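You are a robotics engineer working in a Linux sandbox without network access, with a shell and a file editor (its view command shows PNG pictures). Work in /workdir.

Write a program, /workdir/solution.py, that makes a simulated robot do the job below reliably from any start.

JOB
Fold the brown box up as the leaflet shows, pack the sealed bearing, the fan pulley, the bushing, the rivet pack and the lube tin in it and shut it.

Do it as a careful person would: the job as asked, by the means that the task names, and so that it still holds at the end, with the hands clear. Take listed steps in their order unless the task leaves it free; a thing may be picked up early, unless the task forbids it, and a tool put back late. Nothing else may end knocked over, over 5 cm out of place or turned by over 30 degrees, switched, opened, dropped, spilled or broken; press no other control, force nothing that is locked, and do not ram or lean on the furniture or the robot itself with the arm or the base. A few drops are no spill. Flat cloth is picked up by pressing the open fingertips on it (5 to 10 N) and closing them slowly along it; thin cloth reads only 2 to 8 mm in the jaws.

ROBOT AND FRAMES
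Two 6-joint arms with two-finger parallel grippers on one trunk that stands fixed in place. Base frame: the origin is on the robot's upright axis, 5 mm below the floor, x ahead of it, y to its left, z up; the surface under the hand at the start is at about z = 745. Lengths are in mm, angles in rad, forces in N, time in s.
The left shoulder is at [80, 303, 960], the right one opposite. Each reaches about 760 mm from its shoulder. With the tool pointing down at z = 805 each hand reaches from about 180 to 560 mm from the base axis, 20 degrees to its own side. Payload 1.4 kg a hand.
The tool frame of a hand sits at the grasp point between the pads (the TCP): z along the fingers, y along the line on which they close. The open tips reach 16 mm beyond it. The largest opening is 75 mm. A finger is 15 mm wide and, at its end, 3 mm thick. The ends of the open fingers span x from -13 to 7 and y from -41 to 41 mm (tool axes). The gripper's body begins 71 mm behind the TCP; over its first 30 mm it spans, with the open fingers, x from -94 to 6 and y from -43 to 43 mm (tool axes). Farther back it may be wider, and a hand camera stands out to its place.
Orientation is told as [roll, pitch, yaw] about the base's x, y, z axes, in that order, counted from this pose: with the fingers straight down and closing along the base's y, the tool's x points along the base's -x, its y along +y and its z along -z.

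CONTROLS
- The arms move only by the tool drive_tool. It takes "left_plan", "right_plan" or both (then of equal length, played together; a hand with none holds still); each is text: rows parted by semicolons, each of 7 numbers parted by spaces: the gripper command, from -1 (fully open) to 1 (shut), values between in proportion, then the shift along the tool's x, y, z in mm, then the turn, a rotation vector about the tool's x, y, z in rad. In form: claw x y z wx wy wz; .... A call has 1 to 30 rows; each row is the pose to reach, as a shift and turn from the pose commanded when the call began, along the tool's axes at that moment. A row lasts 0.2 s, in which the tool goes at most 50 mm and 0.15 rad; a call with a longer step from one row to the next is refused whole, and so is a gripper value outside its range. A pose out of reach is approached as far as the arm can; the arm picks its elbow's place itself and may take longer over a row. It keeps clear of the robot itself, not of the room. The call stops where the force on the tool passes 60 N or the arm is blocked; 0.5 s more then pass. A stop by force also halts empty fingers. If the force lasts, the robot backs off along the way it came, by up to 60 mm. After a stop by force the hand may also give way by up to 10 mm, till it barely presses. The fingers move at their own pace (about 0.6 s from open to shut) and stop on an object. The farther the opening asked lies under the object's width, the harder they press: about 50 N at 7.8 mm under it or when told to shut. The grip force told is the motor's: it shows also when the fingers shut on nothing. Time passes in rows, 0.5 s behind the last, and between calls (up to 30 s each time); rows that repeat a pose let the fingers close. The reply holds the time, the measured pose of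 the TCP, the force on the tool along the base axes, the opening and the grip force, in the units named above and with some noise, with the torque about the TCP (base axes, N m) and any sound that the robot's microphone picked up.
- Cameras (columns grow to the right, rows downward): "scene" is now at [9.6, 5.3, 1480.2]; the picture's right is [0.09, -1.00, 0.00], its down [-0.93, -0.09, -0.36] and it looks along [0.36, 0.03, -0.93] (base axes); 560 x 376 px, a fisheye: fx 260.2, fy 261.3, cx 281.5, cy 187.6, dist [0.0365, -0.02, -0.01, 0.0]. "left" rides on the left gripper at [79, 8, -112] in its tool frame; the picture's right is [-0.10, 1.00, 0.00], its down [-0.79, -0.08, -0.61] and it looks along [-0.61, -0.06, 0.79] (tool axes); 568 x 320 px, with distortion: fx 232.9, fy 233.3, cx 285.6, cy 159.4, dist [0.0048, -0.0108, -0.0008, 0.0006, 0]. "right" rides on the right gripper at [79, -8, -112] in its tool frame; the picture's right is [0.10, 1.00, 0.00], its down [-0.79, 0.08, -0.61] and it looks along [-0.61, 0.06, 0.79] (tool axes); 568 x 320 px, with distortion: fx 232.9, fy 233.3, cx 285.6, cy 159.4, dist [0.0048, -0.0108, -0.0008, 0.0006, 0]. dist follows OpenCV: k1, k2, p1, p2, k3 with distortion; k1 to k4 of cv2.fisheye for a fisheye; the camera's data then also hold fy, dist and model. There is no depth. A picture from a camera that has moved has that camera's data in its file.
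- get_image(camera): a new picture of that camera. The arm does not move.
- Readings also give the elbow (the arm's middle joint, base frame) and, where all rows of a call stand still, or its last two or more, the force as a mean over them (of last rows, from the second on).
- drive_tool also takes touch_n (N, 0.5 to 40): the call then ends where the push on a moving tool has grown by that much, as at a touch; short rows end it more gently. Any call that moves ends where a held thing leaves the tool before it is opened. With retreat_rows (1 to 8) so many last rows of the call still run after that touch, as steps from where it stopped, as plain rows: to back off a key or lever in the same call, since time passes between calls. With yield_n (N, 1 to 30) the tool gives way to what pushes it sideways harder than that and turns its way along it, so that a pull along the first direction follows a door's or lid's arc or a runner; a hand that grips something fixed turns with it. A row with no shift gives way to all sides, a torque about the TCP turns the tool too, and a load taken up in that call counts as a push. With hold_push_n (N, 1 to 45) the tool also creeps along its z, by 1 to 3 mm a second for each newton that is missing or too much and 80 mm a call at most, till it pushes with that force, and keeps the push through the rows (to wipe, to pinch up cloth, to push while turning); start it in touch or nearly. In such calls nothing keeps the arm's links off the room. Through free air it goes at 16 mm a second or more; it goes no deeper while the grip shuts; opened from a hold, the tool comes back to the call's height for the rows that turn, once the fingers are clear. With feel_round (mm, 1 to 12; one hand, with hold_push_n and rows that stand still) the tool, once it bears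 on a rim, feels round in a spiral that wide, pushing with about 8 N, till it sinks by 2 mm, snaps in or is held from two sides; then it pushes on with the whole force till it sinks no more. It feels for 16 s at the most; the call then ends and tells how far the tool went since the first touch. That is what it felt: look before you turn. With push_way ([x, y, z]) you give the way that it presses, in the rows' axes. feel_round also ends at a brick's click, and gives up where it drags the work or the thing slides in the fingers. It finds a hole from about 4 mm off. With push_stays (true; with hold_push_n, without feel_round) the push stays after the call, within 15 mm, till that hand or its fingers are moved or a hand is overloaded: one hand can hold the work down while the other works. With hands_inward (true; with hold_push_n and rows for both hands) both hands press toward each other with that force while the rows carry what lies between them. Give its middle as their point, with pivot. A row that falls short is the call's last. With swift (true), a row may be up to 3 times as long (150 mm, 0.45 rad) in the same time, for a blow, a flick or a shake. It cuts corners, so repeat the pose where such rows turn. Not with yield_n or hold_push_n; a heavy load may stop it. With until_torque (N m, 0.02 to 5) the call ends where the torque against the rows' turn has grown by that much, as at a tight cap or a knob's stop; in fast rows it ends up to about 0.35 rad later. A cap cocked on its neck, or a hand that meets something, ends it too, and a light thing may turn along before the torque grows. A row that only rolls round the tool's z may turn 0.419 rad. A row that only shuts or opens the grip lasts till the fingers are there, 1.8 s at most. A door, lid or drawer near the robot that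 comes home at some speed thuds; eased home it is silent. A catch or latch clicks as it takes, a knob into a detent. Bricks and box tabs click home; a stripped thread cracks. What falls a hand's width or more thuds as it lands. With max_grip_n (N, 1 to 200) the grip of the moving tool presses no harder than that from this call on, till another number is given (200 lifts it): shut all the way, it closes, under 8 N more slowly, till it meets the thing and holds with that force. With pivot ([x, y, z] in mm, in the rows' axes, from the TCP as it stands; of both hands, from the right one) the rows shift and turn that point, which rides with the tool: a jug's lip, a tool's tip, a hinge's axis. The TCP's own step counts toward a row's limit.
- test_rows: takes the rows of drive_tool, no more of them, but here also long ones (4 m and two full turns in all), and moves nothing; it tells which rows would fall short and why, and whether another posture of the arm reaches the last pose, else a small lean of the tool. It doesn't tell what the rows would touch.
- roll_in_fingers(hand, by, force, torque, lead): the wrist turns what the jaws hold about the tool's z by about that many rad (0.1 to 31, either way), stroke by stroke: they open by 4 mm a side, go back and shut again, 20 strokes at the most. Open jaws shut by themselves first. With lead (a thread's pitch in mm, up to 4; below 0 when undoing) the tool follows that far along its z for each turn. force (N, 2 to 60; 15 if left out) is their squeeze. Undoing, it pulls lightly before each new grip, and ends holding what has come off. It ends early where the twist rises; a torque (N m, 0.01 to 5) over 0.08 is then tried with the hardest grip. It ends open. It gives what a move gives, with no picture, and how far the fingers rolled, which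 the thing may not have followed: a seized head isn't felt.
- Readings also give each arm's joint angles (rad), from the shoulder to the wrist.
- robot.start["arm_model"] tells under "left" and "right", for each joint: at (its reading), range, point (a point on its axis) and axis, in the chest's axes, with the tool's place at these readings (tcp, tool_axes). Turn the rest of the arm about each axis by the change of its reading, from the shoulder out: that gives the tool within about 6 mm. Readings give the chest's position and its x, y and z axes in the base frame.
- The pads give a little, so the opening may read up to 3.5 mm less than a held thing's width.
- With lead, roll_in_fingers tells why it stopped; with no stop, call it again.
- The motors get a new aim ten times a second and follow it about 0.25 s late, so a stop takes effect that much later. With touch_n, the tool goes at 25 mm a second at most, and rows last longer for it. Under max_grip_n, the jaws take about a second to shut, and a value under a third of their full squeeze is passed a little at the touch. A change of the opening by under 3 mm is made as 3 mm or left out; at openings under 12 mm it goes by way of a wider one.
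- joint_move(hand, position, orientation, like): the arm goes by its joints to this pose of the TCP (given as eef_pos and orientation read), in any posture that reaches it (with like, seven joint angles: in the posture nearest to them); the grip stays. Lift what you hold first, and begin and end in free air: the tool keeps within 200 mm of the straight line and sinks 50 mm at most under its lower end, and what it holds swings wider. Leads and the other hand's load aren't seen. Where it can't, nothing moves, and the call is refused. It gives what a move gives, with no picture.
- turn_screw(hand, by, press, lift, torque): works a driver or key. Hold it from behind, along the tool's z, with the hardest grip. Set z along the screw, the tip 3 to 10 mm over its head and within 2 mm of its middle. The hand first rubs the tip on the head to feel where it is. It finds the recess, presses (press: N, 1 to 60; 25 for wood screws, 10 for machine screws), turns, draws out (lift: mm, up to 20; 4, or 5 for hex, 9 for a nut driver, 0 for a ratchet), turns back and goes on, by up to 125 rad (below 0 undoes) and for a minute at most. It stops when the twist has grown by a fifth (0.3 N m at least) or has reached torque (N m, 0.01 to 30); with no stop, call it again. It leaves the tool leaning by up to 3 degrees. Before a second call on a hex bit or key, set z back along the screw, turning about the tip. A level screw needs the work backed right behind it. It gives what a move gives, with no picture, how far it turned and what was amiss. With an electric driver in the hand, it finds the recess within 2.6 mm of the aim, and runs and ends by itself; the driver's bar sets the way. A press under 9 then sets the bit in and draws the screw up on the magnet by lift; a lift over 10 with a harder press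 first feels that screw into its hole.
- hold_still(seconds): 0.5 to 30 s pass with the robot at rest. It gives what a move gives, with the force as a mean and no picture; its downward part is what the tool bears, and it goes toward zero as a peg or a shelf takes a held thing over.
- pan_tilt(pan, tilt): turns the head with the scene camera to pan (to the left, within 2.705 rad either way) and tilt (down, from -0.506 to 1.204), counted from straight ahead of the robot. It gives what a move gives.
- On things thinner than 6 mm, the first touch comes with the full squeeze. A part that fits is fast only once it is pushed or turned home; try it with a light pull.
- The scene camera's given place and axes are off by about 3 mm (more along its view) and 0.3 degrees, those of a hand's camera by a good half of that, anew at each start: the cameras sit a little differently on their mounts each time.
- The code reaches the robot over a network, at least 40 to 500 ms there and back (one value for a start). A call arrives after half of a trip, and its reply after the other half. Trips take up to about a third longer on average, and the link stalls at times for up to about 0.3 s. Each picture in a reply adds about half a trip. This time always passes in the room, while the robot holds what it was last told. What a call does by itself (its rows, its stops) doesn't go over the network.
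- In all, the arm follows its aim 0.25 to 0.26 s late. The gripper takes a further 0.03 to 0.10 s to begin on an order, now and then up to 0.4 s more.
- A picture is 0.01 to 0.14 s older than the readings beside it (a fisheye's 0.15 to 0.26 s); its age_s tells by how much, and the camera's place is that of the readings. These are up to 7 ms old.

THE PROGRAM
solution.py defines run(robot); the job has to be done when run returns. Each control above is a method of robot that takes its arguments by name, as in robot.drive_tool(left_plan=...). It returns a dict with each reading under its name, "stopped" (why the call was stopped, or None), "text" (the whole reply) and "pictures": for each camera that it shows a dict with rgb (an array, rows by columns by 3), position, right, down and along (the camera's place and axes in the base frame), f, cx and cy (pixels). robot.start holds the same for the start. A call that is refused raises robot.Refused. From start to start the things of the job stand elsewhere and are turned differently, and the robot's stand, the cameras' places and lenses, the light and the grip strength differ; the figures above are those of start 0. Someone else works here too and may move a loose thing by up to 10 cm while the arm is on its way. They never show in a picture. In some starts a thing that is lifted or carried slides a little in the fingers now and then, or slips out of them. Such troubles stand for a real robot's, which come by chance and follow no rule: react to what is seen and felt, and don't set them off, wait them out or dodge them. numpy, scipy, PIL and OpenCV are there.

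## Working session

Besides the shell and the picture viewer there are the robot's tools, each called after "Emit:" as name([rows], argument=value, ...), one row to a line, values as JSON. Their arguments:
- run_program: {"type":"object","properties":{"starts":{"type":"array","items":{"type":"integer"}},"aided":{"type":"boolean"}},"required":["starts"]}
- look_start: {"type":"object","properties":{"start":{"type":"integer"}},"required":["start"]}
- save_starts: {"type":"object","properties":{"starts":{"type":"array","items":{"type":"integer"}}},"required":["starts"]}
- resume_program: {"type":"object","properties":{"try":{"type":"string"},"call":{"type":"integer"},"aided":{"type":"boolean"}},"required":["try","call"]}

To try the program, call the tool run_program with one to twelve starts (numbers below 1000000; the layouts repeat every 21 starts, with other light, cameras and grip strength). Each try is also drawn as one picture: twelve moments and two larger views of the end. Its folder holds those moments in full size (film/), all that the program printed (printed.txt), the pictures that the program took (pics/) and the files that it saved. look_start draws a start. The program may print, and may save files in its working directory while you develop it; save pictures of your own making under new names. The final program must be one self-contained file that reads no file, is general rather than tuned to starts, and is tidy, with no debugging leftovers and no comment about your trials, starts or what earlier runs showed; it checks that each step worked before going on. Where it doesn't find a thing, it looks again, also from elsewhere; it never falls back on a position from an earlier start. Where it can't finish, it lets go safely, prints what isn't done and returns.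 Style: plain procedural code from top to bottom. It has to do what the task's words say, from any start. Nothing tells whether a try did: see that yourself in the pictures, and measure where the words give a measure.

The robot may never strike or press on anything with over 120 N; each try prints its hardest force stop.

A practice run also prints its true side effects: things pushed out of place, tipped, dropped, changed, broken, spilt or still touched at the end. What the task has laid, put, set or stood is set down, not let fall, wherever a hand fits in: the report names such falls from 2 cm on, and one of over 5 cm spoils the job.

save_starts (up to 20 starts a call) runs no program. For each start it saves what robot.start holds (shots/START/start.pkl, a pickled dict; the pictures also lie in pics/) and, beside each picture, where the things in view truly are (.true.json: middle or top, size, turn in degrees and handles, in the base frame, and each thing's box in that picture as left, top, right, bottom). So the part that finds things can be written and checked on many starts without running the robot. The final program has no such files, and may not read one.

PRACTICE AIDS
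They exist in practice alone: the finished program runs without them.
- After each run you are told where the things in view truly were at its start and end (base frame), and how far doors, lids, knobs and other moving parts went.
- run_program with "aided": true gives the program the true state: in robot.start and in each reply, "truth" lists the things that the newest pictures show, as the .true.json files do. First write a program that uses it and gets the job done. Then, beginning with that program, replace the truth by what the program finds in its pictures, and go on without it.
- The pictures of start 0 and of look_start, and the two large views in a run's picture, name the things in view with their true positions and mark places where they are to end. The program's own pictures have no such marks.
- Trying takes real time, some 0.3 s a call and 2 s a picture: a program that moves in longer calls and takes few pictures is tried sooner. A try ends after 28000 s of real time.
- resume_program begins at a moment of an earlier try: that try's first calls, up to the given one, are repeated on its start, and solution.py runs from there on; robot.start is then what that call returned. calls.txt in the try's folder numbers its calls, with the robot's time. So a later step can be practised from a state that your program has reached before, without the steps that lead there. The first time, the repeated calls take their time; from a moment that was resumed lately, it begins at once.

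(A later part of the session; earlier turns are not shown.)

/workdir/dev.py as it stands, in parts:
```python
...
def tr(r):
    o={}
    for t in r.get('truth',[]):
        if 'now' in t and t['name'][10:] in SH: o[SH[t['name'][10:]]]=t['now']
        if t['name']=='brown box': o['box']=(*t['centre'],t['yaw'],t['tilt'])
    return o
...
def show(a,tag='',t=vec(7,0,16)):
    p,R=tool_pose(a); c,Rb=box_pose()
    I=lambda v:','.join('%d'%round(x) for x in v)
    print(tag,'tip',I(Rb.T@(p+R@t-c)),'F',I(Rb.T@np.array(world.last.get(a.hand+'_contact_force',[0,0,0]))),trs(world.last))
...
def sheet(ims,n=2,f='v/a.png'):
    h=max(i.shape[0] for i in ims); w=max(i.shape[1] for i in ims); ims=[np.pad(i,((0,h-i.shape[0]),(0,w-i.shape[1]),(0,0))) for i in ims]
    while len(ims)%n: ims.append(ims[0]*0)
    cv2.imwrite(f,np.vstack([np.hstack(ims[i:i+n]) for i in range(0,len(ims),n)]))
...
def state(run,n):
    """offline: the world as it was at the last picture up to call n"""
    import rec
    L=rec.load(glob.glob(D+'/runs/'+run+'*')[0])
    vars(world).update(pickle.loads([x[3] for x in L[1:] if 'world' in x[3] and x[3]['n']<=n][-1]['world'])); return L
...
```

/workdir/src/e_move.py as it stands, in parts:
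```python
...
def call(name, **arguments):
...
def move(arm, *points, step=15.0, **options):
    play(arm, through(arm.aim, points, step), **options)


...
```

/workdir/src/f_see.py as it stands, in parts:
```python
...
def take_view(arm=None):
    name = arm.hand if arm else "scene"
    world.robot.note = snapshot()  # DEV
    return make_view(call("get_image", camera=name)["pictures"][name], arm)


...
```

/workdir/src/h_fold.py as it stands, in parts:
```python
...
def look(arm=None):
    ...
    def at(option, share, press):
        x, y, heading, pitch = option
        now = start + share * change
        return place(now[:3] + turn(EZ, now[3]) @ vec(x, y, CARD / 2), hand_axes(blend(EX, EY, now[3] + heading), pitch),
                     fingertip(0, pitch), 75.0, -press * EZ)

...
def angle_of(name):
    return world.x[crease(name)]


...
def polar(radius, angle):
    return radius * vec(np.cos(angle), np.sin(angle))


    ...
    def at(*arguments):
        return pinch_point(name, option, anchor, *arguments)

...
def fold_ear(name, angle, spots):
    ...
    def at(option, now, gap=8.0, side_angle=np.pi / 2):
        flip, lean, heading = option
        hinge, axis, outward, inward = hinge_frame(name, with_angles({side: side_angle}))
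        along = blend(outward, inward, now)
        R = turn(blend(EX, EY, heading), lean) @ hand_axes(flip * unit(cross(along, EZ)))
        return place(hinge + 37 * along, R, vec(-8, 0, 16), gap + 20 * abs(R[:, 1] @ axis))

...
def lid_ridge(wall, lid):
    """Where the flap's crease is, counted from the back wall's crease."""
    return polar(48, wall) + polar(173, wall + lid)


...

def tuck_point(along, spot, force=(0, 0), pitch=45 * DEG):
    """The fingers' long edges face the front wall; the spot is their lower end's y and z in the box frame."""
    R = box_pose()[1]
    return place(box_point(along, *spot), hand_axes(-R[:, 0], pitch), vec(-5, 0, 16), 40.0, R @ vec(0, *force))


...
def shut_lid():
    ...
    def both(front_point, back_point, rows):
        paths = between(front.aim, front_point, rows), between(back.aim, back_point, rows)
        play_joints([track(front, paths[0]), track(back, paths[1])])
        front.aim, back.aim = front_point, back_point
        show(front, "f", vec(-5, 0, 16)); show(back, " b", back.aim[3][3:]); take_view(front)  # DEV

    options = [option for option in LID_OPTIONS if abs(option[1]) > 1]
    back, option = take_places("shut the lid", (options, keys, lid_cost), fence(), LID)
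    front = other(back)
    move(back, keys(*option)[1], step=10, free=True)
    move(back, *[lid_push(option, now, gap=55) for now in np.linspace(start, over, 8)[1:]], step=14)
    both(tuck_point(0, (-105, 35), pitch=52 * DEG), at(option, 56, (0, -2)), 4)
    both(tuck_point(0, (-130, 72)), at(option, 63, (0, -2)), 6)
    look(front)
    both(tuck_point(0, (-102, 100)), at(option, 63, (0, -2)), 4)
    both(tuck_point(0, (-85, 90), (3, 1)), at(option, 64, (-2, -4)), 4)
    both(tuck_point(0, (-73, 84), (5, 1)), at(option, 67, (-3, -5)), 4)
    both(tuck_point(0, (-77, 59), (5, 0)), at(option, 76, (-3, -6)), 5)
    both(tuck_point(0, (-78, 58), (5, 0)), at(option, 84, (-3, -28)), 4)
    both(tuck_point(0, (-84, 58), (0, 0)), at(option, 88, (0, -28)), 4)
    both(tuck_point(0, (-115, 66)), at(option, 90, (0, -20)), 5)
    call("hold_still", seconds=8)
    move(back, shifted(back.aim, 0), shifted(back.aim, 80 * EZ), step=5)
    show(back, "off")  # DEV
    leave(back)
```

```bash
cd /workdir && python - <<'E'
from dev import *
L=state('043',600)
for n,k,r,note in L[1:]:
    if 562<=note['n']<=577: print(note['n'],n[:5],r.get('time'),{k:v for k,v in tr(r).items() if k in('B','Lid','Fl','Lw','Rw','Lbe','Rbe','box')})
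ims=[r['pictures']['right']['rgb'][::-1,::-1,::-1][80:300,60:480] for n,k,r,note in L[1:] if n=='get_image' and note['n'] in(569,571)]
sheet([cv2.resize(np.uint8(255*(i/255)**.6),None,fx=2,fy=2,interpolation=cv2.INTER_CUBIC) for i in ims])
E
```

```text
562 drive 1063.9 {'box': (458.0, -156.0, 742.0, 2.0, 0), 'Fl': 121.4, 'Lid': 61.9, 'Lw': 92.3, 'Rw': 93.3, 'B': 90.4, 'Lbe': 92.0}
563 get_i None {'box': (458.0, -156.0, 742.0, 2.0, 0), 'Fl': 121.4, 'Lid': 61.9, 'Lw': 92.3, 'Rw': 93.3, 'B': 90.4, 'Lbe': 92.0, 'Rbe': 89.9}
564 drive 1065.9 {'box': (460.0, -156.0, 742.0, 2.0, 0), 'Fl': 109.3, 'Lid': 72.0, 'Lw': 92.3, 'Rw': 93.3, 'B': 90.5, 'Lbe': 92.0, 'Rbe': 90.1}
565 get_i None {'box': (460.0, -156.0, 742.0, 2.0, 0), 'Fl': 109.3, 'Lid': 72.0, 'Lw': 92.3, 'Rw': 93.3, 'B': 90.5, 'Lbe': 92.0}
566 drive 1068.3 {'box': (460.0, -156.0, 742.0, 2.0, 0), 'Fl': 109.2, 'Lid': 72.6, 'Lw': 92.3, 'Rw': 93.3, 'B': 90.4, 'Lbe': 92.0}
567 get_i None {'box': (460.0, -156.0, 742.0, 2.0, 0), 'Fl': 109.2, 'Lid': 72.6, 'Lw': 92.3, 'Rw': 93.3, 'B': 90.4, 'Lbe': 92.0}
568 drive 1070.1 {'box': (463.0, -163.0, 742.0, 1.0, 0), 'Fl': 109.0, 'Lid': 72.7, 'Lw': 92.3, 'Rw': 93.3, 'B': 90.4, 'Lbe': 92.0}
569 get_i None {'box': (463.0, -163.0, 742.0, 1.0, 0), 'Fl': 109.0, 'Lid': 72.7, 'Lw': 92.3, 'Rw': 93.3, 'B': 90.4, 'Lbe': 92.0}
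570 drive 1072.1 {'box': (460.0, -185.0, 742.0, 1.0, 0), 'Fl': 107.8, 'Lid': 81.8, 'Lw': 92.1, 'B': 86.1, 'Rw': 93.1, 'Lbe': 89.2}
571 get_i None {'box': (460.0, -185.0, 742.0, 1.0, 0), 'Fl': 107.7, 'Lid': 81.8, 'Lw': 92.1, 'B': 86.1, 'Rw': 93.1, 'Lbe': 89.2}
572 hold_ 1081.1 {'box': (460.0, -185.0, 742.0, 1.0, 0), 'Fl': 107.6, 'Lid': 81.8, 'Lw': 91.7, 'B': 86.1, 'Rw': 92.6, 'Lbe': 89.2}
573 drive 1086.5 {'box': (456.0, -166.0, 742.0, 3.0, 0), 'Fl': 72.7, 'Lid': 79.2, 'Lw': 91.6, 'Rw': 92.6, 'B': 86.0, 'Lbe': 89.3}
574 drive 1090.6 {'box': (456.0, -165.0, 742.0, 3.0, 0), 'Fl': 71.6, 'Lid': 79.3, 'Lw': 91.6, 'Rw': 92.6, 'B': 86.0, 'Lbe': 89.2}
575 drive 1092.3 {'box': (458.0, -165.0, 742.0, 3.0, 0), 'Fl': 64.3, 'Lid': 46.8, 'Rw': 92.6, 'Lw': 91.6, 'Lbe': 88.9, 'B': 47.5}
576 drive 1096.6 {'box': (458.0, -165.0, 742.0, 3.0, 0), 'Lw': 91.6, 'Fl': 64.3, 'Lbe': 88.9, 'Lid': 46.8, 'B': 47.5, 'Rw': 92.6}
577 get_i None {'box': (458.0, -165.0, 742.0, 3.0, 0), 'Lw': 91.6, 'Fl': 64.3, 'Lbe': 88.9, 'Lid': 46.8, 'B': 47.5}
```

View /workdir/v/a.png

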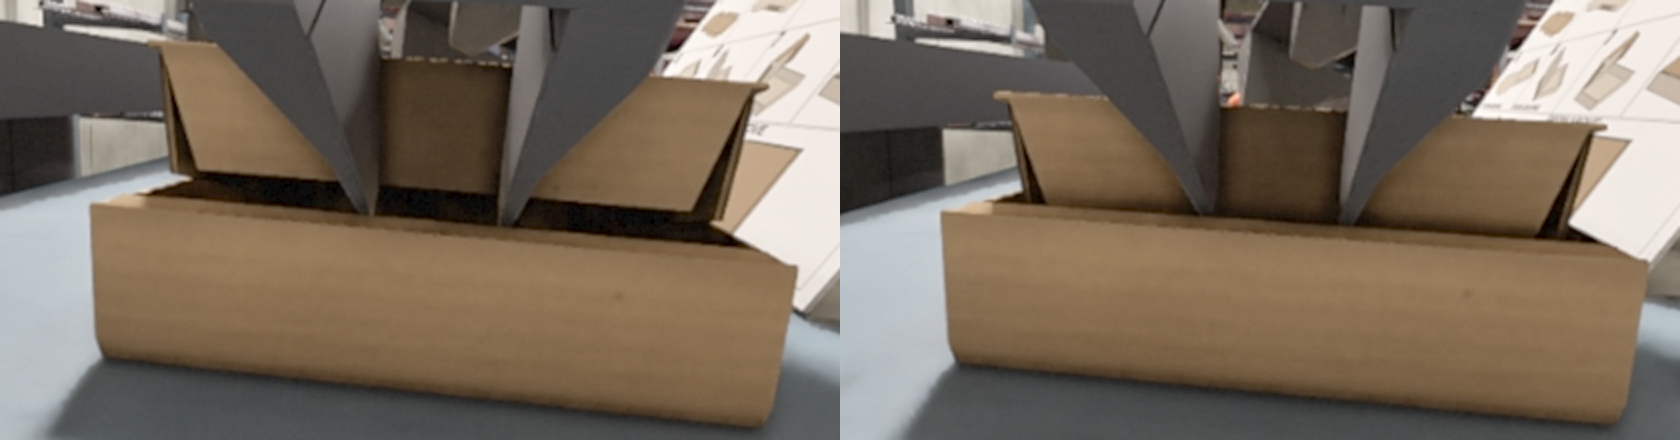

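```bash
cd /workdir
python - <<'E'
s=open('src/h_fold.py').read()
old=s[s.index("    both(tuck_point(0, (-130, 72))"):s.index('    call("hold_still", seconds=8)\n    move(back')]
new='''    both(tuck_point(0, (-130, 85)), at(option, 67, (0, -2)), 6)
    look(front)
    lid, flap = angle_of("lid") / DEG, angle_of("flap") / DEG

    def on_flap(lid, flap, away=0.0):
        slope = (90 + lid + flap) * DEG
        return (91.5, 0) + lid_ridge(np.pi / 2, lid * DEG) + polar(30, slope) + polar(CARD / 2 + away, slope - np.pi / 2)

    move(front, tuck_point(0, on_flap(lid, flap, 20)), tuck_point(0, on_flap(lid, flap, 5)), step=6)
    show(front, "near %s" % on_flap(lid, flap, 5), vec(-8, 0, 16)); take_view(front)  # DEV
    both(tuck_point(0, on_flap(lid, 85), (4, 1)), at(option, 67, (-2, -4)), 4)
    both(tuck_point(0, on_flap(69, 106), (7, 1)), at(option, 69, (-4, -5)), 4)
    both(tuck_point(0, on_flap(76, 102), (7, 1)), at(option, 77, (-4, -6)), 5)
    both(tuck_point(0, (-80, 62), (6, 4)), at(option, 88, (-4, -26)), 5)
    both(tuck_point(0, (-86, 66), (0, 0)), at(option, 88, (0, -26)), 4)
    both(tuck_point(0, (-125, 80)), at(option, 88, (0, -20)), 5)
'''
s=s.replace(old,new).replace("force=(0, 0), pitch=45 * DEG","force=(0, 0), pitch=42 * DEG").replace("vec(-5, 0, 16)","vec(-8, 0, 16)")
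open('src/h_fold.py','w').write(s)
E
```

```text
(no output)
```

Emit:
resume_program(try="038_start18", call=542, aided=true)

```text
start 18: the program ran to its end; ended at 1120 s after 41 calls; force stops 0; side effects: none; picture: runs/044_start18/film.png
truly, at the start (base frame, mm): brown box middle [380.0, -100.0, 742.0], turned 5.0 degrees; sealed bearing middle [631.0, -260.0, 748.0], turned 115.0 degrees; brown box inside top [380.0, -98.0, 743.0], turned 5.0 degrees; fan pulley middle [410.0, -363.0, 751.0], turned 34.0 degrees; bushing middle [295.0, -346.0, 749.0], turned -121.0 degrees; rivet pack middle [462.0, 314.0, 750.0], turned -128.0 degrees; lube tin middle [443.0, 445.0, 750.0], turned -180.0 degrees; brown box wall top middle [393.0, -243.0, 742.0], turned to -0.0 degrees (shut 90.0, open 0.0); brown box inner wall middle [395.0, -270.0, 742.0], turned to 0.0 degrees (shut 90.0, open 0.0); brown box lid middle [361.0, 125.0, 742.0], turned to 0.0 degrees (shut 90.0, open 0.0); brown box front wall middle [390.0, -216.0, 742.0], turned to -0.0 degrees (shut 90.0, open 0.0); brown box back wall middle [371.0, 15.0, 742.0], turned to -0.0 degrees (shut 90.0, open 0.0); brown box left lid wing middle [246.0, 119.0, 742.0], turned to 0.0 degrees (shut 90.0, open 0.0); brown box left front ear middle [265.0, -228.0, 742.0], turned to -0.0 degrees (shut 90.0, open 0.0); brown box left back ear middle [246.0, 4.0, 742.0], turned to 0.0 degrees (shut 90.0, open 0.0); brown box lid flap middle [352.0, 231.0, 742.0], turned to 0.0 degrees (shut 90.0, open 0.0)
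truly, at the end (base frame, mm): brown box middle [461.0, -186.0, 742.0], turned 10.0 degrees; sealed bearing middle [631.0, -260.0, 748.0], turned 115.0 degrees; brown box inside top [460.0, -185.0, 743.0], turned 10.0 degrees; fan pulley middle [410.0, -363.0, 751.0], turned 34.0 degrees; bushing middle [295.0, -346.0, 749.0], turned -121.0 degrees; rivet pack middle [462.0, 314.0, 750.0], turned -128.0 degrees; lube tin middle [443.0, 445.0, 750.0], turned -180.0 degrees; brown box left lid wing middle [352.0, -127.0, 860.0], turned to 92.3 degrees (shut 90.0, open 0.0); brown box left side middle [360.0, -204.0, 766.0], turned to 89.0 degrees (shut 90.0, open 0.0); brown box lid flap middle [451.0, -130.0, 959.0], turned to 27.4 degrees (shut 90.0, open 0.0); brown box wall top middle [476.0, -273.0, 791.0], turned to 78.1 degrees (shut 90.0, open 0.0); brown box left back ear middle [371.0, -112.0, 766.0], turned to 88.6 degrees (shut 90.0, open 0.0); brown box inner wall middle [476.0, -270.0, 768.0], turned to 100.9 degrees (shut 90.0, open 0.0); brown box front wall middle [477.0, -277.0, 766.0], turned to 89.5 degrees (shut 90.0, open 0.0); brown box lid middle [444.0, -92.0, 863.0], turned to 54.6 degrees (shut 90.0, open 0.0); brown box back wall middle [442.0, -81.0, 761.0], turned to 52.2 degrees (shut 90.0, open 0.0)
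truly, parts that move: brown box wall top turns from 90 (shut) to 0 (open) degrees: -0 at the start, -0 to 78.1 on the way, 78.1 at the end; brown box inner wall turns from 90 (shut) to 0 (open) degrees: 0 at the start, 0 to 100.9 on the way, 100.9 at the end; brown box lid turns from 90 (shut) to 0 (open) degrees: 0 at the start, 0 to 88.6 on the way, 54.6 at the end; brown box front wall turns from 90 (shut) to 0 (open) degrees: -0 at the start, -0 to 90.5 on the way, 89.5 at the end; brown box back wall turns from 90 (shut) to 0 (open) degrees: -0 at the start, -0 to 90.6 on the way, 52.2 at the end; brown box left lid wing turns from 90 (shut) to 0 (open) degrees: 0 at the start, 0 to 92.3 on the way, 92.3 at the end; brown box left front ear turns from 90 (shut) to 0 (open) degrees: -0 at the start, -0 to -0 on the way, -0 at the end; brown box left back ear turns from 90 (shut) to 0 (open) degrees: 0 at the start, 0 to 92 on the way, 88.6 at the end
pair shut the lid left [0.0, -1.05, 0.0] [0] 0.06
L548
f tip -1,-104,34 F -4,2,2 B=90 F=90 Fl=57 I=101 Lid=52 Ls=89 Lw=92 Rw=93 T=78 box=(457,-143,742,3,0)
 b tip -25,13,102 F -5,4,2 
f tip 1,-128,85 F -1,-1,-2 Lid=64 box=(458,-146,742,3,0)
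 b tip -25,1,88 F -3,3,2 
L557 B=90 Lid=64
near [-92.8 115.1] tip -1,-93,116 F 0,0,1 Lbe=92 Rs=89
f tip -1,-70,107 F 0,-2,1 Lid=73 box=(454,-150,742,4,0)
 b tip -30,7,76 F -3,5,3 
f tip -6,-54,86 F 0,-2,2 Lid=81 box=(448,-133,742,5,0)
 b tip -32,-4,70 F -3,5,1 
f tip -4,-52,71 F 0,1,2 Fl=41 Lid=86 box=(446,-137,742,10,0)
 b tip -31,-16,61 F -4,5,3 
f tip -1,-53,80 F 1,0,-2 Fl=13 Lid=88 box=(452,-147,742,10,0)
 b tip -27,-30,59 F -2,3,23 
f tip -1,-83,66 F -4,2,1 
 b tip -27,-27,57 F 2,-4,21 
f tip -1,-123,81 F -4,1,0 
 b tip -27,-27,57 F 0,-3,18 
off tip -20,-37,149 F 0,0,-2 B=78 Fl=27 Lbe=89 Lid=59 box=(453,-181,742,11,0)
L579 Lbe=89 B=52 Lid=55 Fl=27
L583
B=52 F=90 Fl=27 I=101 Lbe=89 Lid=55 Ls=89 Lw=92 T=78 box=(461,-186,742,10,0)
```

```bash
cd /workdir && ls && wc -l src/*.py dev.py exp.py && cat exp.py
```

```text
__pycache__
cal0.py
cal1.py
dev.py
dry.py
exp.py
exp_lid.py
flat0.py
geo.py
kin.py
lg.py
mont.py
old
parts.py
pics
rec.py
runs
shots
solution.py
src
start0
sync.py
t1.py
t2.py
t3.py
t4.py
t5.py
t6.py
t7.py
t8.py
t9.py
tab.py
tips.py
top.py
v
   77 src/a_base.py
  134 src/b_arm.py
   96 src/c_box.py
  156 src/d_room.py
  227 src/e_move.py
  252 src/f_see.py
   72 src/g_look.py
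  517 src/h_fold.py
  105 dev.py
    4 exp.py
 1640 total
from dev import *
def run(rb):
    restore(rb,'038/raised'); rb.n=542
    shut_lid(); call('hold_still',seconds=20); look(); print(trs(world.last,True))
```

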